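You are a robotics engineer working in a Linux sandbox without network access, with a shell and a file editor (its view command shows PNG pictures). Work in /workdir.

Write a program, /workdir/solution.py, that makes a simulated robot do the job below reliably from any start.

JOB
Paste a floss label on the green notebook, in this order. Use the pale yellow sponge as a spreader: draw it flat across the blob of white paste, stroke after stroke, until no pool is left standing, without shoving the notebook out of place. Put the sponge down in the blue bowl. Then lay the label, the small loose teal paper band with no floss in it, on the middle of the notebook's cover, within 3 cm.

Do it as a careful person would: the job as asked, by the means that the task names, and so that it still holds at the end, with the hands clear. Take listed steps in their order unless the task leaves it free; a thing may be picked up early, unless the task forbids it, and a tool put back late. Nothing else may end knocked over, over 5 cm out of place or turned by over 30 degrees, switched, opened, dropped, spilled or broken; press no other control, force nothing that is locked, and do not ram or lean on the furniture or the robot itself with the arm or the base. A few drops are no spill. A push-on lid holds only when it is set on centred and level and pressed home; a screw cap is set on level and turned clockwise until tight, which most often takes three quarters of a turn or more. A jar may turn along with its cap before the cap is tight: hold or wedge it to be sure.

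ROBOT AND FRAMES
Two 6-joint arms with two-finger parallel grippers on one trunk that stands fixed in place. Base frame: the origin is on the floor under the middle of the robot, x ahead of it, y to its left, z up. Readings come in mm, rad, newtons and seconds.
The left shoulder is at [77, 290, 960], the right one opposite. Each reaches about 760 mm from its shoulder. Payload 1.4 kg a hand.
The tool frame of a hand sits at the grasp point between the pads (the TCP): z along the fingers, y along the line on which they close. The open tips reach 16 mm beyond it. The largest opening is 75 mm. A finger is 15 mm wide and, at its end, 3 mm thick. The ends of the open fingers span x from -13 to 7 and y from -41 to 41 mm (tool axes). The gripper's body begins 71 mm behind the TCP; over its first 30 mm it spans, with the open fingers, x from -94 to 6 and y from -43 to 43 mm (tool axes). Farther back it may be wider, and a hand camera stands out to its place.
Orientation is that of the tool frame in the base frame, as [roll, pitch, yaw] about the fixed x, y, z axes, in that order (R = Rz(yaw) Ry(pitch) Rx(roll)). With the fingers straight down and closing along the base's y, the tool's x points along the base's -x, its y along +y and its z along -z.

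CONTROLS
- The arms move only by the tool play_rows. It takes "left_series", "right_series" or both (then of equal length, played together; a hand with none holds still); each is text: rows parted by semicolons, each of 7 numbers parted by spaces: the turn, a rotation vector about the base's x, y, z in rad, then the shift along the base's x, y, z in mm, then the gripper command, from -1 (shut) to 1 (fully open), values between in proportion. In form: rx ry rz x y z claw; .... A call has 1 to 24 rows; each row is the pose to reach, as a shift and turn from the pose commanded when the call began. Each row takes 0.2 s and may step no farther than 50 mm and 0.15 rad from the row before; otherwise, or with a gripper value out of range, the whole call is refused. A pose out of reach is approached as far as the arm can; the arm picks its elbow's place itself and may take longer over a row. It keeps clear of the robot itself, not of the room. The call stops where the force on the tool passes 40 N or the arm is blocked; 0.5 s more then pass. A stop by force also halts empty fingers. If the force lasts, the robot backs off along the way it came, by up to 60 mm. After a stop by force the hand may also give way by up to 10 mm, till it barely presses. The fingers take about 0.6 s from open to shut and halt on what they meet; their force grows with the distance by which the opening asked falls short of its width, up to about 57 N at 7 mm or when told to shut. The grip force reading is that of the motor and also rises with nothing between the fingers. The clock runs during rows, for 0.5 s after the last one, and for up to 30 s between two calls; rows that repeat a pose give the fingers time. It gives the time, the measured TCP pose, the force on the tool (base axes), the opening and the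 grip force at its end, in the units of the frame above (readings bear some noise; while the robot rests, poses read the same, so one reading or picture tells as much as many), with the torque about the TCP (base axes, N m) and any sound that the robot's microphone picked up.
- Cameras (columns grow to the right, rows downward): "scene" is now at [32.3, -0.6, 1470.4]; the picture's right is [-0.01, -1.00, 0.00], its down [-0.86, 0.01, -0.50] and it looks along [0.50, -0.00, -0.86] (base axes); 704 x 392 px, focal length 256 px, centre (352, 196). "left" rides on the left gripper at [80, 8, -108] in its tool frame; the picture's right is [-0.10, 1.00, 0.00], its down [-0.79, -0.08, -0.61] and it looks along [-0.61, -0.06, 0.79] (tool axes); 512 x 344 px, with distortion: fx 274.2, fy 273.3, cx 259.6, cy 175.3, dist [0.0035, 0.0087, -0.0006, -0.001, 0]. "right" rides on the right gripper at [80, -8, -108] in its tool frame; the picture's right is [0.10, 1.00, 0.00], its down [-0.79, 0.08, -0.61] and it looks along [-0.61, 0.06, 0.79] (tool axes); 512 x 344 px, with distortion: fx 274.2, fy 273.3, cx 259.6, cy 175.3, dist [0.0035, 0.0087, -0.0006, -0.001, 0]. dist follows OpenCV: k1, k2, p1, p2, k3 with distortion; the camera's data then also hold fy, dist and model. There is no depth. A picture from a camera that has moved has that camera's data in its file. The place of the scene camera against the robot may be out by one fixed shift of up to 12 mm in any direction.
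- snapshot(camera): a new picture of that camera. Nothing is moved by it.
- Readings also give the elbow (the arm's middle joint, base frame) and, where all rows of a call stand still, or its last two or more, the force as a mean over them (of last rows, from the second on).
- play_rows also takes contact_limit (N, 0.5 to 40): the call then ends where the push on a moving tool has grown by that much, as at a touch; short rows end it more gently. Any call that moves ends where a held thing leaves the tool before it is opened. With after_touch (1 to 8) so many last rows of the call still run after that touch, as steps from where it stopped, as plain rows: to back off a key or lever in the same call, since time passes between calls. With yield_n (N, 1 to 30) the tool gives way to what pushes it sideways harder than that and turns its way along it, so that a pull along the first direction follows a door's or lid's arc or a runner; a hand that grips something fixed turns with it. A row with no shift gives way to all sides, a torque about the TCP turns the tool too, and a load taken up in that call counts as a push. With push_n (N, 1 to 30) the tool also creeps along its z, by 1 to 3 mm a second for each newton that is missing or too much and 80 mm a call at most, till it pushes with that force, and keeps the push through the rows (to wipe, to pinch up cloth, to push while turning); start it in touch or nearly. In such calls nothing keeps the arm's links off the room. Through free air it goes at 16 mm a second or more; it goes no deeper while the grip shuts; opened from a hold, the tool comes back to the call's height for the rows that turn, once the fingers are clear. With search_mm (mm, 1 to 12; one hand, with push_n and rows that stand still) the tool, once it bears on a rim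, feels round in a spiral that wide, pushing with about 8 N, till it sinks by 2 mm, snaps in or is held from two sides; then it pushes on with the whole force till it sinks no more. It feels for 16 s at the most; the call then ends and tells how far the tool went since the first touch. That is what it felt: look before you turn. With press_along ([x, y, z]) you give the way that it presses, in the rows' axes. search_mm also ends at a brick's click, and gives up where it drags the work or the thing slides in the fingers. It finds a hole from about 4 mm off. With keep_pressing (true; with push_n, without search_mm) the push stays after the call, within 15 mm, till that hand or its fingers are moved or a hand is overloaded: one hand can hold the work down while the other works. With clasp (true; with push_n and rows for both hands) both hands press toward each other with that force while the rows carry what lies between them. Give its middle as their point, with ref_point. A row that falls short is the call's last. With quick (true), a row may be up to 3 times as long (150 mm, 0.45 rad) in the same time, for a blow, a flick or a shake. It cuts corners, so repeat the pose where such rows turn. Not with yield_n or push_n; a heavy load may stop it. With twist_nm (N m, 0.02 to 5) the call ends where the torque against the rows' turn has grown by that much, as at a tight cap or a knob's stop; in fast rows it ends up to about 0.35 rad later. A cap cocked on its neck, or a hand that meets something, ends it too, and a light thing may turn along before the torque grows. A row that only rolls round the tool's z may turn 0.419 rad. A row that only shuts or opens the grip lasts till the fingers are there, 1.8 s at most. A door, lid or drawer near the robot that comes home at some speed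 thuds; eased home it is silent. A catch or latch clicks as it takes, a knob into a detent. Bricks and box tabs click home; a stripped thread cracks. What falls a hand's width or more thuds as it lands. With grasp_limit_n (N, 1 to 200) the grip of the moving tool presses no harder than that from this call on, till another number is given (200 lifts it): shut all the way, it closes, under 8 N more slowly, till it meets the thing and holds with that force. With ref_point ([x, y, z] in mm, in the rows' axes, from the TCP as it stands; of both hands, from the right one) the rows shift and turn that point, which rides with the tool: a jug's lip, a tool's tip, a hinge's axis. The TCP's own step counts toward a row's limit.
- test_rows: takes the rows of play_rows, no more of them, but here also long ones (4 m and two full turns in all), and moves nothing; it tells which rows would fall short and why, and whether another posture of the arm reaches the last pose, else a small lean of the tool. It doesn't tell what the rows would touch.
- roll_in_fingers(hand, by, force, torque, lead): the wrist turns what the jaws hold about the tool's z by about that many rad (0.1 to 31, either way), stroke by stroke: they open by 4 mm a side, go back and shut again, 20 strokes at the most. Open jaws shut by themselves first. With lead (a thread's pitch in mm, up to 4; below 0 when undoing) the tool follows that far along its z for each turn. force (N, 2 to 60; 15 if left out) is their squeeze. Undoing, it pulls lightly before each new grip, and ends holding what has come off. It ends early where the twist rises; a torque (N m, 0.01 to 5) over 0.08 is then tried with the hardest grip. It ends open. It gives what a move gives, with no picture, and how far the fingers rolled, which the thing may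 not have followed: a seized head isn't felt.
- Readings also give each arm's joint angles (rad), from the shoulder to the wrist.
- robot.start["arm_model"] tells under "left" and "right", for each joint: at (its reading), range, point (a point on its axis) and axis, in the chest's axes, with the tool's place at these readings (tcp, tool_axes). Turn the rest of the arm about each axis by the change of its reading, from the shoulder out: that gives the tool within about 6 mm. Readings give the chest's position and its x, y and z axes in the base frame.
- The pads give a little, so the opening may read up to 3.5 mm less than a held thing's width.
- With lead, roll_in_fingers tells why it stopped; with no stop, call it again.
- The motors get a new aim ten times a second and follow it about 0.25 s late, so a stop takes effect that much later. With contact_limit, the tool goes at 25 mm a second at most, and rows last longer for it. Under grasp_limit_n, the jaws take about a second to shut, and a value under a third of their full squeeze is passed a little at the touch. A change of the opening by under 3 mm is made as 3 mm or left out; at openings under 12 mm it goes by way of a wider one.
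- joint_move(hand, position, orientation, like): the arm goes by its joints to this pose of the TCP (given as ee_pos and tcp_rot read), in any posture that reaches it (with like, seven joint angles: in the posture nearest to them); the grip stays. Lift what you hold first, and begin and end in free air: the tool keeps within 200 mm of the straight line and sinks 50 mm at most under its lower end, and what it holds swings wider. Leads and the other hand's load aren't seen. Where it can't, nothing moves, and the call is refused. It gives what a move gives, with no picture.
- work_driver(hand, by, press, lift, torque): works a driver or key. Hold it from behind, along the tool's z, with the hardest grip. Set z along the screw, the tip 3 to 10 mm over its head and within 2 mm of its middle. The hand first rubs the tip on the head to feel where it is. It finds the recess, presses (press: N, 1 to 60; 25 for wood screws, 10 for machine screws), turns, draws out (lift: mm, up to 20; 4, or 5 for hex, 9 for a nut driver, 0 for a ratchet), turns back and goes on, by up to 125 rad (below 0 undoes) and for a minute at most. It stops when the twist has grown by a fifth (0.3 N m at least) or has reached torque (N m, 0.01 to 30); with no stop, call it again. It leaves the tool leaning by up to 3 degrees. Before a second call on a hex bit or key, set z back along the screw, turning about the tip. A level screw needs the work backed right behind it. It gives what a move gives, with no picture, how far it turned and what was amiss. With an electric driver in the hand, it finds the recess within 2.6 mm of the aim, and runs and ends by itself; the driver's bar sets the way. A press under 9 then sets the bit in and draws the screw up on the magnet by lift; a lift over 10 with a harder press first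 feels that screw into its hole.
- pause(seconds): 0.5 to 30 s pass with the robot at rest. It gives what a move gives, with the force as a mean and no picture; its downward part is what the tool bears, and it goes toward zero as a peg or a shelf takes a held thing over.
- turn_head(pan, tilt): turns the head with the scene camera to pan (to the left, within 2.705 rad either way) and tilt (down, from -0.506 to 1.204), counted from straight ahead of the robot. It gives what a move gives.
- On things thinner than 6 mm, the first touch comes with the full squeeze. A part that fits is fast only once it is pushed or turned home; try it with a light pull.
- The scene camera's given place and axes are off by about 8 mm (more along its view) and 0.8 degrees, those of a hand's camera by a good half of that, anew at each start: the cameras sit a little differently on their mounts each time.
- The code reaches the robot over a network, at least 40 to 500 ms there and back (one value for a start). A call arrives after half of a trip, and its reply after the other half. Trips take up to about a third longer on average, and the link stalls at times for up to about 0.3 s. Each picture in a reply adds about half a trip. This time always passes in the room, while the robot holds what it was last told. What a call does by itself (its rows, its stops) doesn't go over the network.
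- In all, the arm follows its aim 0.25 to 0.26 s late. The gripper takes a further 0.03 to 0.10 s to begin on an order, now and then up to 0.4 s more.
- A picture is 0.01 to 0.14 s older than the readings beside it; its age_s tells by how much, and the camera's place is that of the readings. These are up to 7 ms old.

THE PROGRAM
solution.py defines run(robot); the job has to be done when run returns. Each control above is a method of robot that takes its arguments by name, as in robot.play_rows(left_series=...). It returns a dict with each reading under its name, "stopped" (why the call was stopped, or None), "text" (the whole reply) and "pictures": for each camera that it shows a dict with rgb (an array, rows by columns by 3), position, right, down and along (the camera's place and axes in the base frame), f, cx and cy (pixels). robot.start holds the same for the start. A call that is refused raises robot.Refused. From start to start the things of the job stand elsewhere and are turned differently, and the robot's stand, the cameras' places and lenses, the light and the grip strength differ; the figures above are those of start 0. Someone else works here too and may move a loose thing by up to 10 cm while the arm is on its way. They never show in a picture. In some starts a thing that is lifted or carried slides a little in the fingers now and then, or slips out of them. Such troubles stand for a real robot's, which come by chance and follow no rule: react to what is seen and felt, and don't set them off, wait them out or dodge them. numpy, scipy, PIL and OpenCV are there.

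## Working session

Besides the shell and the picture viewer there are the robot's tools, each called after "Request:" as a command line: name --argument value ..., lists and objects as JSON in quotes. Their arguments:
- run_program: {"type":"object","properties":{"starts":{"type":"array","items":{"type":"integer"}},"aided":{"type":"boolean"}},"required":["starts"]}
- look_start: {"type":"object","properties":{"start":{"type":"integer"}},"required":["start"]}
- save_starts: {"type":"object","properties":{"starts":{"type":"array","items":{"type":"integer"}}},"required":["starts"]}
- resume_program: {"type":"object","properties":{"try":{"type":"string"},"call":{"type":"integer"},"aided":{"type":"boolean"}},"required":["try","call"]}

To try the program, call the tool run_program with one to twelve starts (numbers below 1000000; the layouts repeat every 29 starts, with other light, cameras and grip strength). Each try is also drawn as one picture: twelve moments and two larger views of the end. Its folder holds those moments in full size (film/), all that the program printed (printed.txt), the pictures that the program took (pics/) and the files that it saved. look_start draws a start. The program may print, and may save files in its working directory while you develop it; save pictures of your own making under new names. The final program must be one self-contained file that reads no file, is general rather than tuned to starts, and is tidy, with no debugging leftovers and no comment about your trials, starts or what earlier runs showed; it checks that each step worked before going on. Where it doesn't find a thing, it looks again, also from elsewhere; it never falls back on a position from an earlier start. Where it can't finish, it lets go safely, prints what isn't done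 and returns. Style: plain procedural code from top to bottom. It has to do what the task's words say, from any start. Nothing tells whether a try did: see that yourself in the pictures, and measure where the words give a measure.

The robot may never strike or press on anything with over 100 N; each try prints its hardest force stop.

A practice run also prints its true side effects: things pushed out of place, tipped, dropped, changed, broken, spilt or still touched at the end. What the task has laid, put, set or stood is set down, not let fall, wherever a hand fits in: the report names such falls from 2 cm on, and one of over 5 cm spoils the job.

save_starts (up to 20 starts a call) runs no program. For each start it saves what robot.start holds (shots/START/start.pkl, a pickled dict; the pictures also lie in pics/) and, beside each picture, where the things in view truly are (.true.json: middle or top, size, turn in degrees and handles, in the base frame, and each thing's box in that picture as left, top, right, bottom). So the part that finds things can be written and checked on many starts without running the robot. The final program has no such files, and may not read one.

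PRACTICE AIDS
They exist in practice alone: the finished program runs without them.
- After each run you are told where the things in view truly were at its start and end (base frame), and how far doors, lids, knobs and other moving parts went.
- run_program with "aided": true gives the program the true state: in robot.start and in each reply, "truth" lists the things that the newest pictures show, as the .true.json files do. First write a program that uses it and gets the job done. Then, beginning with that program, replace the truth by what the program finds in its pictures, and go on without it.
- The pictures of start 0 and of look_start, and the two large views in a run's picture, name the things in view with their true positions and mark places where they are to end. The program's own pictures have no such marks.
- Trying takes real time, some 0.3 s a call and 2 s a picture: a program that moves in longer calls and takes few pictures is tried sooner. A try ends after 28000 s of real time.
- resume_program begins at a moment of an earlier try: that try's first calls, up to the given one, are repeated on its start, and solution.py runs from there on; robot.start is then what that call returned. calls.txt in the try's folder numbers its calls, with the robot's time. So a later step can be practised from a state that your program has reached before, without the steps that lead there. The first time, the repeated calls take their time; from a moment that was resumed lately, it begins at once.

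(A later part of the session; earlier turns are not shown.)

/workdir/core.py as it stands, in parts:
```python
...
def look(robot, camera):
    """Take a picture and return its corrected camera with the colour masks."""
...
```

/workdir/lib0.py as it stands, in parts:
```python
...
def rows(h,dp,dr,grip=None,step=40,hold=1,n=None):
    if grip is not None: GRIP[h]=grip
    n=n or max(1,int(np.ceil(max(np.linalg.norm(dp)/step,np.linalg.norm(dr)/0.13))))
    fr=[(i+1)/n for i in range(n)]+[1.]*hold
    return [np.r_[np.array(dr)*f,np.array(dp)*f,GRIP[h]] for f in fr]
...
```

```bash
cd /workdir; ls; cat core.py
```

```text
ana1.py
chk.py
col.py
core.py
crop.py
dev.py
exp3.py
kin.py
lib0.py
lib1.py
mont.py
pics
runs
shots
show.sh
solution.py
start0
tab.py
tips.py
"""Spread the paste with the sponge, put the sponge in the bowl, lay the label on the notebook.

The right hand works the sponge and the left hand the label. The scene camera tells where things
roughly are, the hand cameras place them against the fingers, and heights are found by touch.
Lengths are in mm and angles in rad. A place is (x, y, yaw of the long side).
"""
import cv2
import numpy as np
from scipy.optimize import minimize
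from scipy.spatial.transform import Rotation

TABLE = 760.0
SIZE = {"notebook": (210, 149, 13), "sponge": (70, 46, 28), "label": (26.5, 11.5, 6),
        "bowl": (154, 154, 56)}
COVER = TABLE + SIZE["notebook"][2]
BOWL_FLOOR = TABLE + 5
HAND = {"sponge": "right", "label": "left"}
OPENING = {"sponge": 72, "label": 30}
SQUEEZE = {"sponge": 6, "label": 4}
HELD_GAP = {"sponge": (18, 52), "label": (3, 20)}
SHOULDER = {"left": np.array([60.0, 300.0]), "right": np.array([60.0, -300.0])}
JOINTS = [0, 1, 3, 4, 5, 6]
JOINT_LAG = np.array([3, 13, 10, 8, 6, 4]) / 1000
UP = np.array([0.0, 0.0, 1.0])
TRIES = 6

now = {}      # the latest readings
arms = {}     # per hand: commanded pose, gripper command, camera and height corrections, load
places = {}   # where each thing was last seen
job = {}      # what is known of the paste and of the scene camera's offset


# ---------------------------------------------------------------- geometry

def turn(vector):
    return Rotation.from_rotvec(vector).as_matrix()


def towards(angle):
    return np.array([np.cos(angle), np.sin(angle), 0.0])


def wrap(angle, period=np.pi):
    return (angle + period / 2) % period - period / 2


def point(place, z):
    return np.array([place[0], place[1], z])


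def apart(a, b):
    return float(np.hypot(a[0] - b[0], a[1] - b[1]))


def bearing(hand, place):
    return float(np.arctan2(place[1] - SHOULDER[hand][1], place[0] - SHOULDER[hand][0]))


def attitude(heading, lean):
    """Fingers down and leaning towards the heading; they close on a level line."""
    return turn([0, 0, heading]) @ turn([0, -lean, 0]) @ np.diag([-1.0, 1.0, -1.0])


def tip_drop(lean):
    """How far the fingertips lie below the TCP."""
    return 16 * np.cos(lean) + 7 * np.sin(lean)


def notebook_distance(place):
    """Distance from the notebook's outline, negative inside it."""
    book = places["notebook"]
    local = turn([0, 0, -book[2]]) @ (point(place, 0) - point(book, 0))
    return float(np.max(np.abs(local[:2]) - np.array(SIZE["notebook"][:2]) / 2))


def surface(place):
    """Height of what a thing at this place rests on."""
    if "notebook" in places and notebook_distance(place) < 0:
        return COVER
    if "bowl" in places and apart(place, places["bowl"]) < 65:
        return BOWL_FLOOR
    return TABLE


# ---------------------------------------------------------------- kinematics

def forward(hand, q):
    """TCP position, orientation and Jacobian at the joint angles q."""
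    model = arms[hand]["model"]
    rot, shift, axes, pivots = np.eye(3), np.zeros(3), [], []
    for angle, j in zip(q, JOINTS):
        axes.append(rot @ model["axis"][j])
        pivots.append(rot @ model["point"][j] + shift)
        step = turn(axes[-1] * (angle - model["at"][j]))
        rot, shift = step @ rot, step @ (shift - pivots[-1]) + pivots[-1]
    tcp = rot @ model["tcp"] + shift
    jacobian = np.vstack([np.cross(axes, tcp - np.array(pivots)).T, np.transpose(axes)])
    return tcp + now["chest position"], rot @ np.transpose(model["tool_axes"]), jacobian


def inverse(hand, position, rot):
    """Joint angles for a pose, clear of the joints' ends and of a stretched elbow, or None."""
    model = arms[hand]["model"]
    low, high = (np.array(model["range"])[JOINTS] + [0.05, -0.05]).T
    low[2] = 0.45
    q = np.array(model["at"])[JOINTS]
    weight = np.array([1, 1, 1, 200, 200, 200])
    for _ in range(60):
        at, axes, jacobian = forward(hand, q)
        error = weight * np.r_[position - at, Rotation.from_matrix(rot @ axes.T).as_rotvec()]
        if np.linalg.norm(error) < 0.3:
            return q
        a = jacobian * weight[:, None]
        step = np.linalg.solve(a.T @ a + 100 * np.eye(6), a.T @ error)
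        q = np.clip(q + step * min(1, 0.4 / np.abs(step).max()), low, high)
    return None


def reachable(hand, place, heading, lean, heights):
    return all(inverse(hand, point(place, z), attitude(heading, lean)) is not None for z in heights)


# ---------------------------------------------------------------- motion

def measured(hand):
    return (np.array(now[hand + "_ee_pos"]),
            Rotation.from_euler("xyz", now[hand + "_tcp_rot"]).as_matrix())


def play(robot, hand, position, rot, step=35, **options):
    """Run the command straight to a pose. False if it was cut short or the load is gone."""
    arm = arms[hand]
    shift = position - arm["aim"][0]
    spin = Rotation.from_matrix(rot @ arm["aim"][1].T).as_rotvec()
    count = int(np.clip(np.ceil(max(np.linalg.norm(shift) / step, np.linalg.norm(spin) / 0.14)), 1, 23))
    rows = [np.r_[spin * part, shift * part, arm["claw"]]
            for part in np.r_[np.arange(1, count + 1) / count, 1]]
    series = "; ".join(" ".join("%.4f" % value for value in row) for row in rows)
    reply = robot.play_rows(**{hand + "_series": series}, **options)
    now.update(reply)
    whole = not reply["stopped"] and "out of reach" not in reply["text"]
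    arm["aim"] = (position, rot) if whole else measured(hand)
    if arm["load"]:
        narrow, wide = HELD_GAP[arm["load"]]
        if not narrow < now[hand + "_finger_gap"] < wide:
            arm["load"] = None
            return False
    return whole


def nudge(robot, hand, shift, **options):
    position, rot = arms[hand]["aim"]
    return play(robot, hand, position + shift, rot, **options)


def move(robot, hand, position, rot, **options):
    """Go to a pose, leading each joint by what its friction will hold it back."""
    q = inverse(hand, position, rot)
    if q is None:
        return False
    way = np.clip((q - np.array(now[hand + "_joint angles"])[JOINTS]) / 0.004, -1, 1)
    return play(robot, hand, *forward(hand, q + JOINT_LAG * way)[:2], **options)


def swing(robot, hand, position, rot):
    """Move the empty hand by its joints through free air."""
    q = inverse(hand, position, rot)
    if q is None:
        return False
    try:
        reply = robot.joint_move(hand=hand, position=position.tolist(),
                                 orientation=Rotation.from_matrix(rot).as_euler("xyz").tolist(),
                                 like=np.insert(q, 2, 0).tolist())
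    except robot.Refused:
        return move(robot, hand, position, rot)
    now.update(reply)
    arms[hand]["aim"] = measured(hand) if reply["stopped"] else (position, rot)
    return not reply["stopped"]


def rise(robot, hand, z):
    """Go straight up to about this height, or as near to it as the arm reaches."""
    position, rot = measured(hand)
    for height in np.arange(z, position[2] + 5, -15):
        if inverse(hand, point(position, height), rot) is not None:
            return move(robot, hand, point(position, height), rot)
    return True


def open_to(robot, hand, gap):
    arms[hand].update(claw=gap / 37.5 - 1, load=None)
    return nudge(robot, hand, np.zeros(3))


def touch_down(robot, hand):
    """Lower the command in small steps until the tool no longer follows it."""
    heights = [measured(hand)[0][2]]
    for _ in range(22):
        if not nudge(robot, hand, -3 * UP):
            return False
        heights.append(measured(hand)[0][2])
        if len(heights) > 3 and heights[-4] - heights[-1] < 3.5:
            return True
    return False


def ease(robot, hand):
    """Take the push off: command the pose at which the tool rests."""
    return play(robot, hand, *measured(hand))


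def park(robot, hand):
    """Bring the hand up and out to its own side, clear of the table's view."""
    side = 1.3 if hand == "left" else -1.3
    home = point(SHOULDER[hand], 960) + 270 * towards(side)
    if apart(measured(hand)[0], home) > 30:
        rise(robot, hand, TABLE + 140)
        swing(robot, hand, home, attitude(side, 0.15))


# ---------------------------------------------------------------- seeing

def project(view, points):
    local = (np.asarray(points, float).reshape(-1, 3) - view["at"]) @ view["axes"].T
    local[:, 2] = np.maximum(local[:, 2], 10)
    return local[:, :2] / local[:, 2:] * view["focal"] + view["centre"]


def rays(view, pixels):
    flat = (np.asarray(pixels, float).reshape(-1, 2) - view["centre"]) / view["focal"]
    return np.c_[flat, np.ones(len(flat))] @ view["axes"]


def at_height(view, pixels, z):
    ray = rays(view, pixels)
    return view["at"] + ray * ((z - view["at"][2]) / np.minimum(ray[:, 2:], -1e-3))


def colours(view, rgb):
    """Masks of the things' colours, judged against the table top in the same picture."""
    logs = np.log(cv2.GaussianBlur(rgb.astype(np.float32), (0, 0), 0.8) + 8)
    tint = np.dstack([logs[..., 0] - logs[..., 1], logs[..., 2] - logs[..., 1], logs[..., 1]])
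    rows, columns = np.mgrid[0:rgb.shape[0]:4, 0:rgb.shape[1]:4].reshape(2, -1)
    x, y, _ = at_height(view, np.c_[columns, rows], TABLE).T
    sample = tint[rows, columns]
    sample = sample[(x > 250) & (x < 950) & (y > -500) & (y < 650) & (np.abs(sample[:, 0]) < 0.17)]
    if len(sample) > 50:
        tint -= np.median(sample[sample[:, 2] > np.percentile(sample[:, 2], 85) - 0.3], axis=0)
    red, blue, light = np.moveaxis(tint, 2, 0)
    cool = blue - 0.74 * red
    dark = (light < -0.85) & (red > -0.2)
    return {"dark": dark,
            "sponge": (blue < -0.075) & (red > 0.4 * blue) & (red < -0.6 * blue) & ~dark,
            "notebook": (red < -0.17) & (cool < 0.2) & (blue < -0.02),
            "label": (red < -0.17) & (cool > 0.2) & (blue < -0.45 * red),
            "bowl": (red < -0.08) & (blue > 0.06) & (blue > -0.45 * red) & (light > -0.7),
            "white": (np.abs(red) < 0.09) & (np.abs(blue) < 0.075) & ~dark}


def align_with_fingers(view, hand):
    """Learn from the two fingertips in the picture how the camera sits on its mount."""
    position, rot = measured(hand)
    dark = cv2.morphologyEx(view["masks"]["dark"].astype(np.uint8), cv2.MORPH_OPEN, np.ones((3, 3)))
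    parts = cv2.connectedComponents(dark)[1]
    half = now[hand + "_finger_gap"] / 2 + 1.8
    rows, targets = [], []
    for side in (-1, 1):
        tip = position + rot @ [5.5, side * half, 16]
        u, v = np.round(project(view, tip)[0]).astype(int)
        window = parts[v - 40:v + 60, u - 26:u + 27]
        ys, xs = np.nonzero(np.isin(window, window[-1][window[-1] > 0]))
        if len(ys) == 0 or ys.min() == 0:
            return
        ray = rays(view, [xs[ys <= ys.min() + 2].mean() + u - 26, ys.min() + v - 40])[0]
        across = np.eye(3) - np.outer(ray, ray) / (ray @ ray)
        rows.append(across)
        targets.append(across @ (tip - view["at"]))
    shift, misfit = np.linalg.lstsq(np.vstack(rows), np.concatenate(targets), rcond=None)[:2]
    if misfit.sum() < 2 and np.linalg.norm(shift) < 22:
        arms[hand]["mounts"].append(rot.T @ shift)


def look(robot, camera):
    """Take a picture and return its corrected camera with the colour masks."""
    picture = robot.snapshot(camera=camera)["pictures"][camera]
    view = {"at": np.array(picture["position"], float),
            "axes": np.array([picture["right"], picture["down"], picture["along"]]),
            "focal": np.array([picture["f"], picture.get("fy", picture["f"])]),
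            "centre": np.array([picture["cx"], picture["cy"]])}
    rgb = np.ascontiguousarray(picture["rgb"], np.uint8)
    if "dist" in picture:
        matrix = np.vstack([np.c_[np.diag(view["focal"]), view["centre"]], UP])
        rgb = cv2.undistort(rgb, matrix, np.array(picture["dist"], float))
    view["masks"] = colours(view, rgb)
    if camera == "scene":
        view["at"][:2] += job["offset"]
        return view
    arm = arms[camera]
    if now[camera + "_finger_gap"] > 65:
        align_with_fingers(view, camera)
    if arm["mounts"]:
        view["at"] += measured(camera)[1] @ np.median(arm["mounts"], axis=0)
    view["at"][2] -= arm["lift"]
    return view


def body(name, place, base):
    """Points whose hull is the thing's visible shape."""
    length, width, height = SIZE[name]
    if name == "bowl":
        local = [r * towards(a) + z * UP for a in np.arange(0, 6.28, 0.262)
                 for r, z in ((length / 2, height), (0.4 * length, 0.45 * height))]
    else:
        local = [(i * length / 2, j * width / 2, z) for i in (-1, 1) for j in (-1, 1)
                 for z in ((height,) if name == "notebook" else (0, height))]
    return np.array(local) @ turn([0, 0, place[2]]).T + point(place, base)


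def silhouette(view, name, place, base):
    hull = cv2.convexHull(np.int32(np.round(project(view, body(name, place, base)) * 16)))
    canvas = np.zeros(view["masks"]["dark"].shape, np.uint8)
    return cv2.fillConvexPoly(canvas, hull, 255, cv2.LINE_AA, 4)


def find(view, name, near=None, within=np.inf):
    """Fit the thing's shape to the patches of its colour; its place, or None."""
    mask = view["masks"][name]
    hidden = view["masks"]["dark"] | (view["masks"]["sponge"] if name == "bowl" else False)
    weight = np.where(mask, 1, np.where(hidden, 0, -1)).astype(np.float32) / 255
    count, parts, stats, middles = cv2.connectedComponentsWithStats(mask.astype(np.uint8))
    best, best_quality = None, 0.5
    for index in np.flatnonzero(stats[1:, cv2.CC_STAT_AREA] >= 8) + 1:
        guess = at_height(view, middles[index], TABLE + SIZE[name][2] / 2)[0]
        if not (200 < guess[0] < 740 and abs(guess[1]) < 650) or (near is not None and apart(guess, near) > within):
            continue
        base = surface(guess) if name in HAND else TABLE
        area = silhouette(view, name, [*guess[:2], 0], base).sum() / 255
        if not 0.15 * area < stats[index, cv2.CC_STAT_AREA] < 2.5 * area:
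            continue

        def misfit(place):
            return -float(np.vdot(silhouette(view, name, place, base), weight))

        starts = sorted(([*guess[:2], yaw] for yaw in np.arange(12) * np.pi / 12), key=misfit)
        steps = np.vstack([np.zeros(3), np.diag([SIZE[name][1] / 4, SIZE[name][1] / 4, 0.25])])
        place = min((minimize(misfit, start, method="Nelder-Mead",
                              options={"initial_simplex": start + steps, "maxfev": 120})
                     for start in np.array(starts[:3])), key=lambda result: result.fun).x
        inside = silhouette(view, name, place, base) > 127
        quality = (inside & mask).sum() / max(1, ((inside & ~hidden) | (parts == index)).sum())
        quality *= min(1, 3 * (inside & mask).sum() / max(1, inside.sum()))
        if quality > best_quality:
            best, best_quality = place, quality
    return best


def top_view(view, name, middle, z, half, cell):
    """A mask seen from above: a square of the plane z round the middle, and each cell's x and y."""
    grid = np.moveaxis(np.mgrid[-half:half + cell:cell, -half:half + cell:cell], 0, 2) + middle[:2]
    pixels = project(view, np.dstack([grid, np.full(grid.shape[:2], z)])).astype(np.float32)
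    pixels = pixels.reshape(grid.shape)
    return cv2.remap(view["masks"][name].astype(np.float32), pixels, None, cv2.INTER_LINEAR) > 0.5, grid


def survey(robot, *needed):
    """Park both hands and find the things with the scene camera, looking about if need be."""
    for hand in arms:
        park(robot, hand)
    places.clear()
    for pan, tilt in ((0, 1.0), (0.45, 1.1), (-0.45, 1.1), (0, 0.75)):
        if np.abs(np.subtract(now["head pan, tilt"], (pan, tilt))).max() > 0.02:
            now.update(robot.turn_head(pan=pan, tilt=tilt))
        view = look(robot, "scene")
        if pan == 0 and tilt == 1.0:
            job["overview"] = view
        for name in ("notebook", "bowl", "sponge", "label"):
            if name not in places and (place := find(view, name)) is not None:
                places[name] = place
        if all(name in places for name in needed):
            break
    job["surveyed"] = dict(places)
    return all(name in places for name in needed)


def adopt(name, place):
    """Take over a hand's measurement; a small difference is the scene camera's own offset."""
    if name in job["surveyed"] and apart(place, job["surveyed"][name]) < 45:
        error = np.r_[place[:2] - job["surveyed"][name][:2], 0]
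        job["offset"] = job["offset"] + error[:2]
        for other in places:
            places[other] = places[other] + error
    job["surveyed"] = {}
    places[name] = place


# ---------------------------------------------------------------- picking and placing

def working_lean(hand, least):
    """The lean, from the given one up, with which the hand reaches the notebook's middle."""
    heading = bearing(hand, places["notebook"])
    beyond = point(places["notebook"], 0) + 15 * towards(heading)
    for lean in np.radians(np.arange(least, 50, 5)):
        if reachable(hand, beyond, heading, lean, (COVER + 20, COVER + 75)):
            return lean
    return np.radians(50)


def choose_grasp(hand, place, leans):
    """Heading and lean for taking a thing across its width, as squarely as the arm can."""
    radial = bearing(hand, place)
    skew = wrap(place[2] - radial)
    for give in np.radians([0, 10, 20, 35, 60]):
        heading = radial + np.sign(skew) * max(0, abs(skew) - give)
        for lean in leans:
            if reachable(hand, place, heading, lean, (TABLE + 5, TABLE + 85)):
                return heading, lean
    return None


def spot_from_above(robot, name):
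    """Swing the open hand over a thing and find it again, in case it has been moved."""
    hand, place = HAND[name], places[name]
    heading = bearing(hand, place)
    for lean in np.radians([15, 25, 35]):
        back = (125 + 108 * np.cos(lean) - 80 * np.sin(lean)) * np.tan(lean + 0.38) \
            - 108 * np.sin(lean) - 80 * np.cos(lean)
        if swing(robot, hand, point(place, TABLE + 130) - back * towards(heading), attitude(heading, lean)):
            open_to(robot, hand, 75)
            seen = find(look(robot, hand), name, place, 170)
            if seen is not None:
                places[name] = seen
            return seen is not None
    return False


def take(robot, name, leans):
    """Close in on a thing by sight, feel the surface beside it, grip it and lift it."""
    hand, arm = HAND[name], arms[HAND[name]]
    for _ in range(4):
        place = places[name]
        grasp = choose_grasp(hand, place, leans)
        if grasp is None:
            return False
        heading, lean = grasp
        rot, base = attitude(heading, lean), surface(place)
        ahead = (2 if name == "sponge" else 16 * np.sin(lean)) * towards(heading)
        floor = base + tip_drop(lean) + arm["lift"]
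        if not move(robot, hand, point(place, floor + SIZE[name][2] + 22) - ahead, rot):
            return False
        seen = find(look(robot, hand), name, place, 130)
        if seen is None:
            return False
        places[name] = seen
        if apart(seen, place) < 8 and abs(wrap(seen[2] - place[2])) < 0.15:
            break
    arm["claw"] = OPENING[name] / 37.5 - 1
    if not (move(robot, hand, point(seen, floor + SIZE[name][2] + 12) - ahead, rot)
            and move(robot, hand, point(seen, floor + 7) - ahead, rot, step=15) and touch_down(robot, hand)):
        return False
    touched = measured(hand)[0]
    raised = touched[2] - base - tip_drop(lean)
    if raised < 9:
        arm["lift"] = raised
    elif name == "label" or raised > 20:
        return False
    seen = find(look(robot, hand), name, seen, 50)
    if seen is None:
        return False
    adopt(name, seen)
    if name == "sponge":
        move(robot, hand, point(seen, touched[2] + (8 if raised < 9 else 3)) - ahead, rot)
    else:
        ease(robot, hand)
    arm.update(claw=-1, load=name, lean=lean, firm=raised < 9)
    if not nudge(robot, hand, np.zeros(3), grasp_limit_n=SQUEEZE[name]):
        return False
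    arm.update(hang=measured(hand)[0][2] - base, ahead=np.linalg.norm(ahead))
    return rise(robot, hand, COVER + arm["hang"] + 22)


def carry(robot, hand, place, z, heading, **options):
    """Bring the underside of the held thing, level, to this place and height."""
    arm = arms[hand]
    return move(robot, hand, point(place, z + arm["hang"]) - arm["ahead"] * towards(heading),
                attitude(heading, arm["lean"]), **options)


def release(robot, hand):
    """Let go of the thing where it rests and draw the fingers up out of the way."""
    ease(robot, hand)
    open_to(robot, hand, 62 if hand == HAND["sponge"] else 26)
    position, rot = measured(hand)
    move(robot, hand, position + 35 * UP, rot, step=12)


def set_down(robot, hand, place, z, heading):
    """Lower the held thing onto the surface at height z and let go once it rests."""
    if not (carry(robot, hand, place, z + 7, heading, step=15) and touch_down(robot, hand)):
        return False
    release(robot, hand)
    return True


def let_go(robot, hand):
    """Put down whatever the hand still holds, right below it, and open the hand."""
    if arms[hand]["load"] and (touch_down(robot, hand) or touch_down(robot, hand)):
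        release(robot, hand)
    elif not arms[hand]["load"]:
        open_to(robot, hand, max(now[hand + "_finger_gap"], OPENING["label"]))


# ---------------------------------------------------------------- the sponge

def camera_clears_bowl(place, heading):
    return apart(point(place, 0) - 125 * towards(heading), places["bowl"]) > SIZE["bowl"][0] / 2 + 45


def free_spot(near, lean):
    """The nearest bare part of the table where the sponge can be taken with the working lean."""
    bare, grid = top_view(job["overview"], "white", near, TABLE, 300, 5)
    bare |= top_view(job["overview"], "sponge", near, TABLE, 300, 5)[0]
    bare = cv2.medianBlur(bare.astype(np.uint8), 5)
    spots = grid[cv2.distanceTransform(bare, cv2.DIST_L2, 5) * 5 > 55]
    for spot in sorted(spots, key=lambda s: apart(s, near)):
        heading = bearing("right", spot)
        if (notebook_distance(spot) > 65 and apart(spot, places["bowl"]) > 150
                and camera_clears_bowl(spot, heading)
                and reachable("right", spot, heading, lean, (TABLE + 5, TABLE + 85))):
            return spot
    return near[:2]


def fetch_sponge(robot):
    """End up holding the sponge flat, its length pointing away from the shoulder.

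    The notebook is only reached with the fingers leaning outwards. A sponge that lies askew for
    that grip is first taken from above, turned and put down again.
    """
    if arms["right"]["load"]:
        return True
    if not (survey(robot, "notebook", "bowl", "sponge") and spot_from_above(robot, "sponge")):
        return False
    lean = working_lean("right", 35)
    for _ in range(3):
        place = places["sponge"]
        skew = wrap(place[2] - bearing("right", place))
        handy = abs(skew) < 0.6 and (surface(place) == BOWL_FLOOR
                                     or camera_clears_bowl(place, bearing("right", place) + skew))
        if not take(robot, "sponge", [lean] if handy else np.radians([12, 22, 32, 42])):
            return False
        if handy and arms["right"]["firm"]:
            return True
        spot = free_spot(places["sponge"], lean)
        heading = bearing("right", spot)
        if not (carry(robot, "right", spot, COVER + 18, heading) and set_down(robot, "right", spot, TABLE, heading)):
            return False
        places["sponge"] = np.r_[spot, heading]
    return False


def find_pools(view, middle):
    """Middle and area of the white paste standing on the cover, or None if it can't be seen."""
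    white, grid = top_view(view, "white", middle, COVER + 1, 130, 1)
    green = top_view(view, "notebook", middle, COVER + 1, 130, 1)[0]
    disc = np.linalg.norm(grid - middle[:2], axis=2) < job.get("blob_radius", 0)
    if disc.any() and (white | green)[disc].mean() < 0.5:
        return None
    # The opening drops the cover's lettering; within the blob's own outline every speck counts.
    thick = cv2.morphologyEx(white.astype(np.uint8), cv2.MORPH_OPEN, np.ones((7, 7))) > 0
    count, parts = cv2.connectedComponents((thick | (white & disc)).astype(np.uint8))
    pools = np.zeros_like(white)
    for index in range(1, count):
        part = parts == index
        rim = (cv2.dilate(part.astype(np.uint8), np.ones((15, 15))) > 0) & ~part
        if 5 < part.sum() < 3000 and (green[rim].mean() > 0.55 or disc[part].mean() > 0.5):
            pools |= part
    return (grid[pools].mean(axis=0) if pools.any() else middle[:2]), int(pools.sum())


def stroke(robot, target, side):
    """Draw the sponge, lightly pressed, sideways across the target."""
    heading = bearing("right", target)
    across = side * towards(heading + np.pi / 2)
    start = point(target, 0) - 48 * across
    return (carry(robot, "right", start, COVER + 25, heading)
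            and carry(robot, "right", start, COVER + 6, heading, step=15)
            and touch_down(robot, "right")
            and nudge(robot, "right", 104 * across, step=7)
            and rise(robot, "right", COVER + arms["right"]["hang"] + 25))


def spread_paste(robot):
    if not fetch_sponge(robot):
        return False
    blob = places["notebook"][:2] + job["blob_offset"]
    for _ in range(10):
        heading = bearing("right", blob)
        if not carry(robot, "right", point(blob, 0) - 12 * towards(heading), COVER + 45, heading):
            return False
        seen = find_pools(look(robot, "right"), blob)
        if seen is None:
            return False
        target, area = seen
        if "blob_radius" not in job:
            if area < 200:
                return False
            job["blob_offset"] = target - places["notebook"][:2]
            moved, blob = apart(target, blob), target
            if moved > 15:
                continue
            job["blob_radius"] = np.sqrt(area / np.pi) + 2
        elif area == 0 and job["strokes"] >= 2:
            return True
        if not stroke(robot, target, (-1) ** job["strokes"]):
            return False
        job["strokes"] += 1
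    return False


def stow_sponge(robot):
    if not fetch_sponge(robot):
        return False
    over_rim = TABLE + SIZE["bowl"][2] + 20
    if not rise(robot, "right", over_rim + arms["right"]["hang"]):
        return False
    for back in (110, 40):
        bowl = places["bowl"]
        heading = bearing("right", bowl)
        if not carry(robot, "right", point(bowl, 0) - back * towards(heading), over_rim, heading):
            return False
        seen = find(look(robot, "right"), "bowl", bowl, 170)
        if seen is None:
            return False
        places["bowl"] = seen
    heading = bearing("right", seen)
    if not (carry(robot, "right", seen, over_rim - 12, heading)
            and set_down(robot, "right", seen, BOWL_FLOOR + 3, heading)):
        return False
    return survey(robot, "bowl", "sponge") and apart(places["sponge"], places["bowl"]) < 45


# ---------------------------------------------------------------- the label

def lay_label(robot):
    if not (survey(robot, "notebook", "label") and spot_from_above(robot, "label")):
        return False
    if not take(robot, "label", working_lean("left", 25) + np.radians([0, 8, 16])):
        return False
    middle = places["notebook"]
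    heading = bearing("left", middle)
    if not (carry(robot, "left", middle, COVER + 22, heading) and set_down(robot, "left", middle, COVER, heading)):
        return False
    return survey(robot, "notebook", "label") and apart(places["label"], places["notebook"]) < 20


# ---------------------------------------------------------------- the job

def run(robot):
    now.update(robot.start)
    for hand in ("left", "right"):
        arms[hand] = {"model": robot.start["arm_model"][hand], "aim": measured(hand), "claw": 1,
                      "load": None, "mounts": [], "lift": 0.0}
    job.update(offset=np.zeros(2), blob_offset=np.zeros(2), strokes=0)
    steps = [(spread_paste, "right", "spreading the paste"),
             (stow_sponge, "right", "putting the sponge in the bowl"),
             (lay_label, "left", "laying the label on the notebook")]
    for number, (step, hand, _) in enumerate(steps):
        for _ in range(TRIES):
            if step(robot):
                break
            let_go(robot, hand)
        else:
            park(robot, hand)
            print("Not done: " + "; ".join(text for _, _, text in steps[number:]) + ".")
            return
    print("Done: the paste is spread, the sponge is in the bowl and the label is on the notebook.")
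```

```bash
cd /workdir; cat dev.py; cat show.sh; cat mont.py; ls runs; ls runs/009_start0 runs/009_start0/pics
```

```text
# ======== development wrapper
import pickle as _pk, time as _tm, traceback as _tb
_LOG=[]; _TRUTH={}
_NAMES={'dabbing sponge':'sponge','empty skein band':'label','pattern notebook':'notebook','water bowl':'bowl'}
def _f(v):
    if isinstance(v,dict): return '<>'
    if isinstance(v,np.ndarray): return '[R]' if v.ndim>1 else '['+' '.join('%.2f'%x if abs(x)<7 else '%.0f'%x for x in v)+']'
    if isinstance(v,(tuple,list)): return '('+', '.join(_f(x) for x in v)+')'
    if isinstance(v,(float,np.floating)): return '%.2f'%v
    return str(v)
_N=[0]
class _Proxy:
    def __init__(s,r): s.r=r; s.start=r.start; s.Refused=r.Refused
    def __getattr__(s,n):
        def call(**kw):
            try: r=getattr(s.r,n)(**kw)
            except s.r.Refused as e:
                print('   REFUSED',n,e); raise
            _N[0]+=1
            if n=='snapshot':
                _TRUTH.clear()
                for t in r.get('truth',[]):
                    if t['name'] in _NAMES and 'centre' in t: _TRUTH[_NAMES[t['name']]]=t
                _LOG.append((_N[0],kw['camera'],r['pictures'][kw['camera']],{k:v for k,v in now.items() if k not in('pictures','truth','arm_model')},dict(_TRUTH),{h:{k:(list(v) if k=='mounts' else v) for k,v in a.items() if k!='model'} for h,a in arms.items()},dict(places),{k:v for k,v in job.items() if k!='overview'}))
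                print('  #%d snap%d %s'%(_N[0],len(_LOG)-1,kw['camera']))
            elif n in('play_rows','joint_move'):
                h=kw.get('hand') or ('left' if 'left_series' in kw else 'right')
                x=[k+':'+str(v) for k,v in r.items() if 'reach' in k or 'sound' in k or 'hear' in k]
                print('    #%d %s t%.0f %s F%s gap %.1f/%.1f %s %s'%(_N[0],n[:4],r['t'],r[h+'_ee_pos'],r[h+'_wrist_force'],r[h+'_finger_gap'],r[h+'_gripper_force'],('STOPPED '+r['stopped']) if r['stopped'] else '',x or ''))
            return r
        return call
def _trace(n):
    f=globals()[n]
    def g(*a,**k):
        r=f(*a,**k); s=''
        if n=='find' and a[1] in _TRUTH and r is not None:
            t=_TRUTH[a[1]]; s=' err '+_f(r[:2]-t['centre'][:2])+' z%d'%t['centre'][2]
        if n=='move': s=' err '+_f(np.round(measured(a[1])[0]-a[2],1))
        if n=='take': s=' lift %.1f mounts %s offset %s'%(arms[HAND[a[1]]]['lift'],_f(arms[HAND[a[1]]]['mounts']),_f(job['offset']))
        print(('      ' if n=='move' else '')+n,*[_f(x) for x in a if not isinstance(x,(_Proxy,dict))],'->',_f(r),s)
        return r
    globals()[n]=g
for _n in 'find move touch_down take choose_grasp set_down let_go free_spot fetch_sponge find_pools stroke spread_paste stow_sponge lay_label survey spot_from_above'.split(): _trace(_n)
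_run=run
def run(robot):
    try: _run(_Proxy(robot))
    finally: _pk.dump(_LOG,open('log.pkl','wb'))
#!/bin/bash
# usage: show.sh rundir skip count cols scale
python3 mont.py /tmp/a.png ${4:-3} ${5:-1} $(ls $1/pics/*.png | tail -n +$(($2+1)) | head -$3)
import sys
from PIL import Image,ImageDraw
def mont(files,out,cols=3,scale=1.0):
    ims=[Image.open(f).convert('RGB') for f in files]
    w=max(i.width for i in ims);h=max(i.height for i in ims)
    w=int(w*scale);h=int(h*scale)
    W=Image.new('RGB',(w*cols,h*((len(ims)+cols-1)//cols)))
    for k,im in enumerate(ims):
        im=im.resize((int(im.width*scale),int(im.height*scale)),Image.LANCZOS)
        ImageDraw.Draw(im).text((3,3),'/'.join(files[k].split('/')[-3::2]),fill=(255,0,0))
        W.paste(im,((k%cols)*w,(k//cols)*h))
    W.save(out)
if __name__=='__main__':
    mont(sys.argv[4:],sys.argv[1],int(sys.argv[2]),float(sys.argv[3]))
002_start1
003_start0
004_start0
005_start0
006_start0
007_start0
008_start0
009_start0
runs/009_start0:
calls.txt
film
film.png
log.pkl
pics
printed.txt
solution.py

runs/009_start0/pics:
000_left.json
000_left.png
000_right.json
000_right.png
000_scene.json
000_scene.png
005_scene.json
005_scene.png
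008_right.json
008_right.png
011_right.json
011_right.png
019_right.json
019_right.png
025_right.json
025_right.png
055_scene.json
055_scene.png
058_right.json
058_right.png
061_right.json
061_right.png
068_right.json
068_right.png
074_right.json
074_right.png
085_scene.json
085_scene.png
088_right.json
088_right.png
091_right.json
091_right.png
101_right.json
101_right.png
107_right.json
107_right.png
118_scene.json
118_scene.png
121_right.json
121_right.png
123_right.json
123_right.png
132_right.json
132_right.png
138_right.json
138_right.png
148_scene.json
148_scene.png
151_right.json
151_right.png
153_right.json
153_right.png
161_right.json
161_right.png
167_right.json
167_right.png
177_scene.json
177_scene.png
180_right.json
180_right.png
182_right.json
182_right.png
190_right.json
190_right.png
196_right.json
196_right.png
```

```bash
cd /workdir; head -90 runs/009_start0/printed.txt | cut -c1-220; ./show.sh runs/009_start0 3 6 3 1
```

```text
    #1 join t2 [133.5, 561.7, 959.1] F[3.0, 5.9, 2.5] gap 75.0/0.1  
    #2 join t4 [131.2, -562.5, 959.9] F[1.8, -5.6, 0.6] gap 75.0/0.1  
  #4 snap0 scene
find notebook -> [547 67 1.56]  err [7 17] z766
find bowl -> [562 -353 0.33] 
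find sponge -> [488 -126 0.31]  err [2.51 15] z774
find label -> None 
survey notebook bowl sponge -> True 
    #5 join t8 [438.5, -144.8, 891.4] F[-7.7, -4.0, -1.3] gap 75.0/0.1  
    #6 play t9 [438.7, -144.3, 891.8] F[-4.4, -2.0, -0.5] gap 75.0/0.0  
  #7 snap1 right
find sponge [488 -126 0.31] 170 -> [485 -146 0.30]  err [-0.44 -4.54] z774
spot_from_above sponge -> True 
choose_grasp right [485 -146 0.30] (0.70) -> (0.30, 0.70) 
    #8 play t12 [482.6, -145.7, 832.2] F[3.1, 2.5, 0.3] gap 75.0/0.1  
      move right [483 -146 827] [R] -> True  err [-0.10 0.40 5.40]
  #9 snap2 right
find sponge [485 -146 0.30] 130 -> [484 -143 0.30]  err [-0.98 -1.57] z774
    #10 play t14 [480.8, -143.9, 814.6] F[-0.7, -0.9, 1.4] gap 72.0/0.1  
      move right [482 -143 817] [R] -> True  err [-1.30 -0.70 -2.20]
    #11 play t16 [480.2, -144.2, 782.1] F[0.2, 0.4, 1.2] gap 72.0/0.3  
      move right [482 -143 784] [R] -> True  err [-1.90 -1.00 -1.70]
    #12 play t17 [479.8, -144.2, 778.1] F[0.5, 0.8, 2.2] gap 72.0/0.0  
    #13 play t18 [479.8, -144.0, 776.7] F[-2.3, 0.0, 4.7] gap 72.0/0.0  
    #14 play t19 [480.0, -144.4, 776.5] F[-2.9, -0.4, 6.4] gap 72.0/0.0  
    #15 play t21 [479.9, -144.1, 776.4] F[-3.0, -1.2, 7.8] gap 71.8/0.1  
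touch_down right -> True 
  #16 snap3 right
find sponge [484 -143 0.30] 50 -> [480 -140 0.32]  err [-4.54 1.03] z774
    #17 play t23 [476.1, -143.1, 781.8] F[4.0, -0.3, -2.4] gap 72.0/0.1  
      move right [479 -141 784] [R] -> True  err [-2.50 -2.50 -2.60]
    #18 play t26 [476.1, -142.2, 783.1] F[3.3, 0.4, 0.2] gap 37.6/4.1  
    #19 play t28 [475.8, -143.1, 818.9] F[-0.8, 0.1, -2.7] gap 37.6/3.3  
      move right [476 -142 818] [R] -> True  err [-0.30 -0.90 0.80]
take sponge (0.70) -> True  lift -0.4 mounts ([4.40 5.44 6.96], [4.60 5.53 7]) offset [-7 -14]
fetch_sponge -> True 
    #20 play t30 [527.7, 43.8, 841.6] F[-5.7, -3.9, 0.4] gap 37.6/3.8  
      move right [529 45 841] [R] -> True  err [-1.30 -1.10 0.50]
  #21 snap4 right
find_pools [540 53] -> ([540 53], 0) 
spread_paste -> False 
    #22 play t32 [528.3, 44.2, 838.7] F[-5.2, -3.6, 1.0] gap 37.6/3.6  
    #23 play t33 [528.2, 44.0, 835.7] F[-3.2, -1.6, 0.8] gap 37.6/3.8  
    #24 play t34 [528.5, 44.6, 833.4] F[-2.5, -0.8, 1.2] gap 37.6/4.0  
    #25 play t36 [529.3, 45.4, 832.3] F[-0.9, -1.2, 1.1] gap 37.6/3.9  
    #26 play t37 [530.0, 45.9, 830.2] F[0.2, 0.1, 1.9] gap 37.6/3.7  
    #27 play t38 [530.0, 46.2, 827.0] F[-0.3, 0.9, 1.6] gap 37.6/4.0  
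    #28 play t40 [529.7, 45.9, 823.3] F[1.5, -0.1, 2.1] gap 37.6/3.3  
    #29 play t41 [529.8, 45.8, 820.4] F[1.5, 0.4, 1.5] gap 37.6/3.7  
    #30 play t42 [529.3, 45.7, 816.8] F[-1.1, -1.5, 1.4] gap 37.6/3.6  
    #31 play t44 [529.9, 46.6, 814.8] F[0.6, -0.4, 2.1] gap 37.6/3.2  
    #32 play t45 [530.1, 46.7, 812.1] F[-0.8, -0.1, 1.0] gap 37.6/3.5  
    #33 play t46 [529.5, 46.8, 808.8] F[-4.7, -4.7, 2.7] gap 37.6/4.3  
    #34 play t48 [530.3, 47.2, 807.1] F[0.7, 0.2, 2.2] gap 37.6/4.1  
    #35 play t49 [530.5, 47.3, 802.4] F[1.2, -0.4, 1.9] gap 37.6/3.8  
    #36 play t50 [530.5, 47.3, 799.5] F[-1.4, -1.6, 1.9] gap 37.6/3.9  
    #37 play t51 [530.6, 47.7, 798.8] F[0.6, -0.1, 1.5] gap 37.6/3.9  
    #38 play t53 [531.6, 48.1, 797.8] F[0.9, -0.1, 3.2] gap 37.6/3.9  
    #39 play t54 [532.3, 48.7, 797.1] F[0.0, -1.0, 3.4] gap 37.6/4.5  
touch_down right -> True 
    #40 play t55 [533.4, 48.4, 797.8] F[1.3, 1.5, -0.1] gap 37.6/3.9  
    #41 play t57 [533.2, 48.6, 797.6] F[1.4, 0.8, -0.8] gap 62.6/0.0  
    #42 play t59 [532.9, 48.3, 832.6] F[-1.0, -0.8, -1.6] gap 62.6/0.1  
      move right [533 49 833] [R] -> True  err [-0.30 -0.30 0.00]
let_go right -> None 
    #43 play t60 [535.3, 49.0, 900.4] F[-0.8, -0.6, -2.2] gap 62.6/0.1  
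      move right [533 48 900] [R] -> True  err [2.40 0.70 0.40]
    #44 join t62 [134.1, -563.0, 958.9] F[3.0, -5.4, 1.4] gap 62.6/0.1  
  #45 snap5 scene
find notebook -> [540 53 1.58]  err [0.50 2.66] z766
find bowl -> [555 -367 0.47] 
find sponge -> [541 53 0.68]  err [0.48 2.53] z787
find label -> None 
survey notebook bowl sponge -> True 
    #46 join t66 [471.9, 4.7, 893.6] F[0.5, 1.6, -0.3] gap 62.6/0.2  
    #47 play t68 [472.2, 6.1, 893.8] F[3.0, 1.5, 1.0] gap 74.5/0.1  
  #48 snap6 right
find sponge [541 53 0.68] 170 -> [547 50 0.65]  err [5.60 -0.21] z787
spot_from_above sponge -> True 
choose_grasp right [547 50 0.65] (0.61) -> (0.65, 0.61) 
    #49 play t70 [544.3, 49.1, 840.9] F[-7.6, -4.7, -0.3] gap 74.5/0.0  
      move right [545 49 840] [R] -> True  err [-0.70 0.50 1.10]
  #50 snap7 right
find sponge [547 50 0.65] 130 -> [545 52 0.63]  err [3.93 1.61] z787
    #51 play t72 [542.3, 50.5, 828.9] F[1.0, -0.1, 1.2] gap 70.6/0.1  
      move right [543 50 830] [R] -> True  err [-1.00 0.10 -0.90]
    #52 play t74 [542.8, 50.4, 796.1] F[-0.2, 1.7, 0.7] gap 70.6/0.1  
      move right [543 50 797] [R] -> True  err [-0.50 -0.00 -0.70]
    #53 play t75 [542.6, 50.4, 793.6] F[0.4, -0.9, 2.2] gap 70.6/0.0  
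    #54 play t76 [543.6, 51.0, 793.7] F[3.5, 2.8, 3.0] gap 70.6/0.0  
```

View /tmp/a.png

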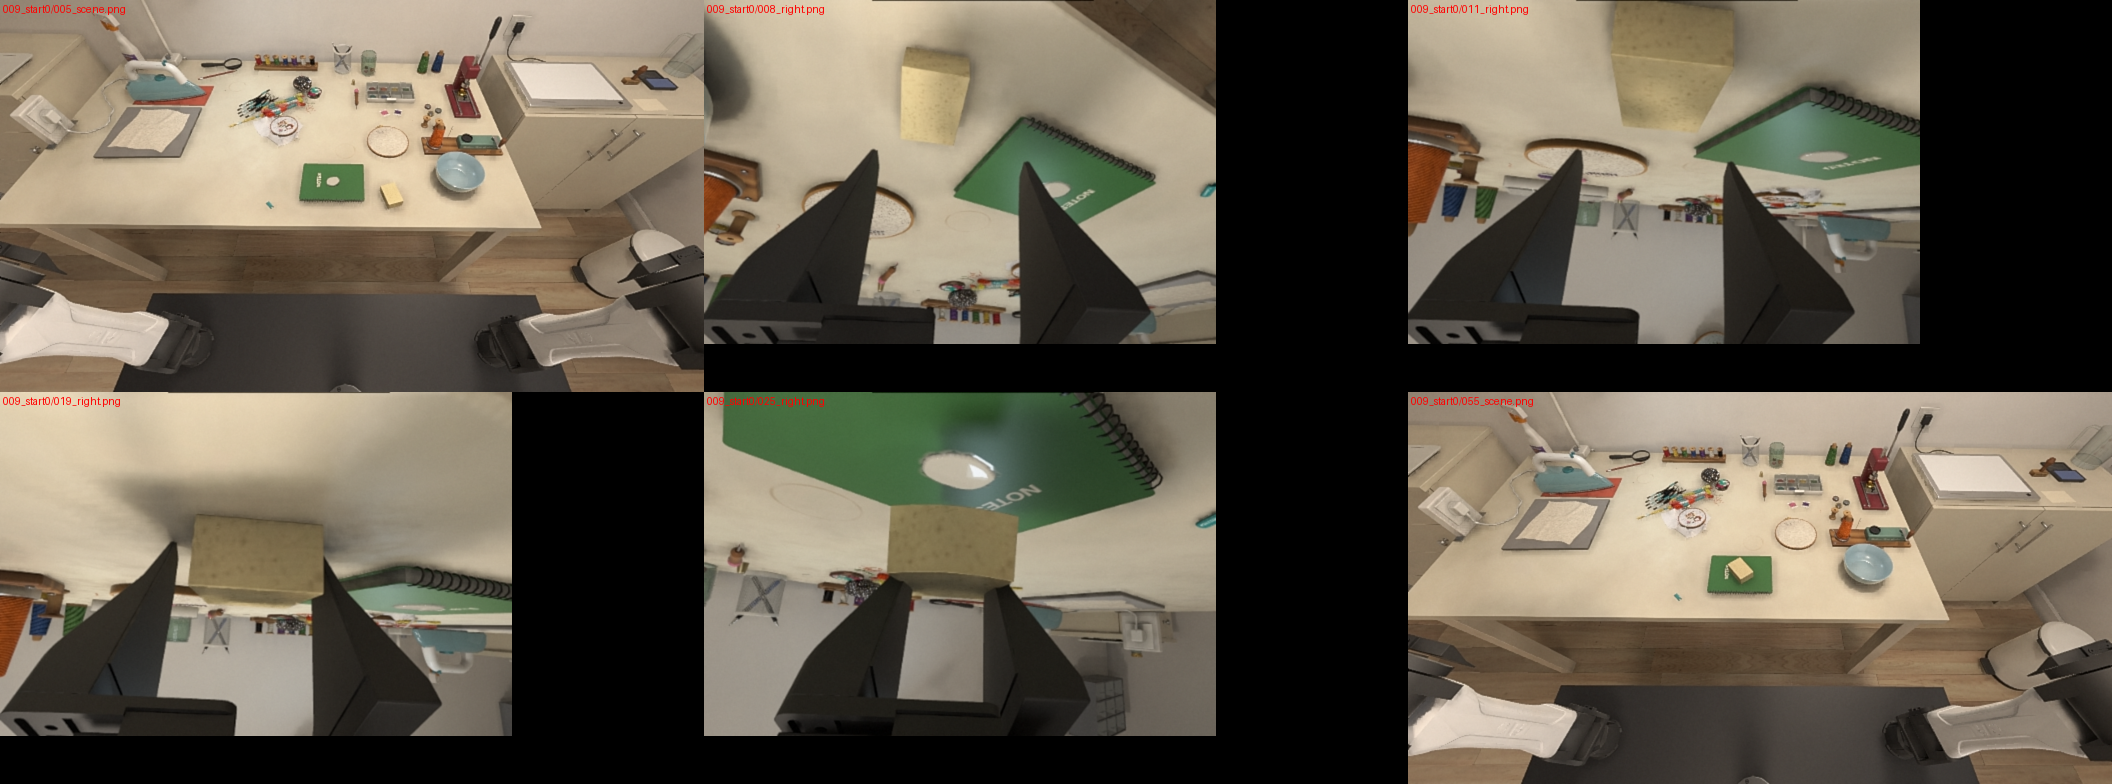

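```bash
cd /workdir; cat > rep.py <<'EOF'
"""offline replay helpers"""
import pickle, numpy as np, cv2, importlib, sys
import core
from PIL import Image
class Fake:
    def __init__(s,pic,cam): s.pic=pic; s.cam=cam
    def snapshot(s,camera): return {'pictures':{camera:s.pic}}
_model=pickle.load(open('shots/0/start.pkl','rb'))['arm_model']
def load(run): return pickle.load(open(run+'/log.pkl','rb'))
def view_of(entry):
    n,cam,pic,now,truth,arms,places,job=entry
    core.now.clear(); core.now.update(now); core.places.clear(); core.places.update(places)
    core.job.clear(); core.job.update(job)
    for h,a in arms.items(): core.arms[h]=dict(a,model=_model[h],mounts=list(a['mounts']))
    return core.look(Fake(pic,cam),cam)
COL={'dark':(40,40,40),'sponge':(255,230,0),'notebook':(0,160,0),'label':(0,255,255),'bowl':(0,0,255),'white':(255,255,255)}
def maskimg(view):
    im=np.full(view['masks']['dark'].shape+(3,),(255,0,255),np.uint8)//2
    for k,c in COL.items():
        if k in view['masks']: im[view['masks'][k]]=c
    return im
if __name__=='__main__':
    L=load(sys.argv[1]); rows=[]
    for i in map(int,sys.argv[2:]):
        v=view_of(L[i]); r=np.hstack([np.array(L[i][2]['rgb'],np.uint8),maskimg(v)]); rows.append(r)
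    w=max(r.shape[1] for r in rows)
    Image.fromarray(np.vstack([np.pad(r,((0,0),(0,w-r.shape[1]),(0,0))) for r in rows])).save('/tmp/a.png')
EOF
python3 rep.py runs/009_start0 0 4
```

```text
(no output)
```

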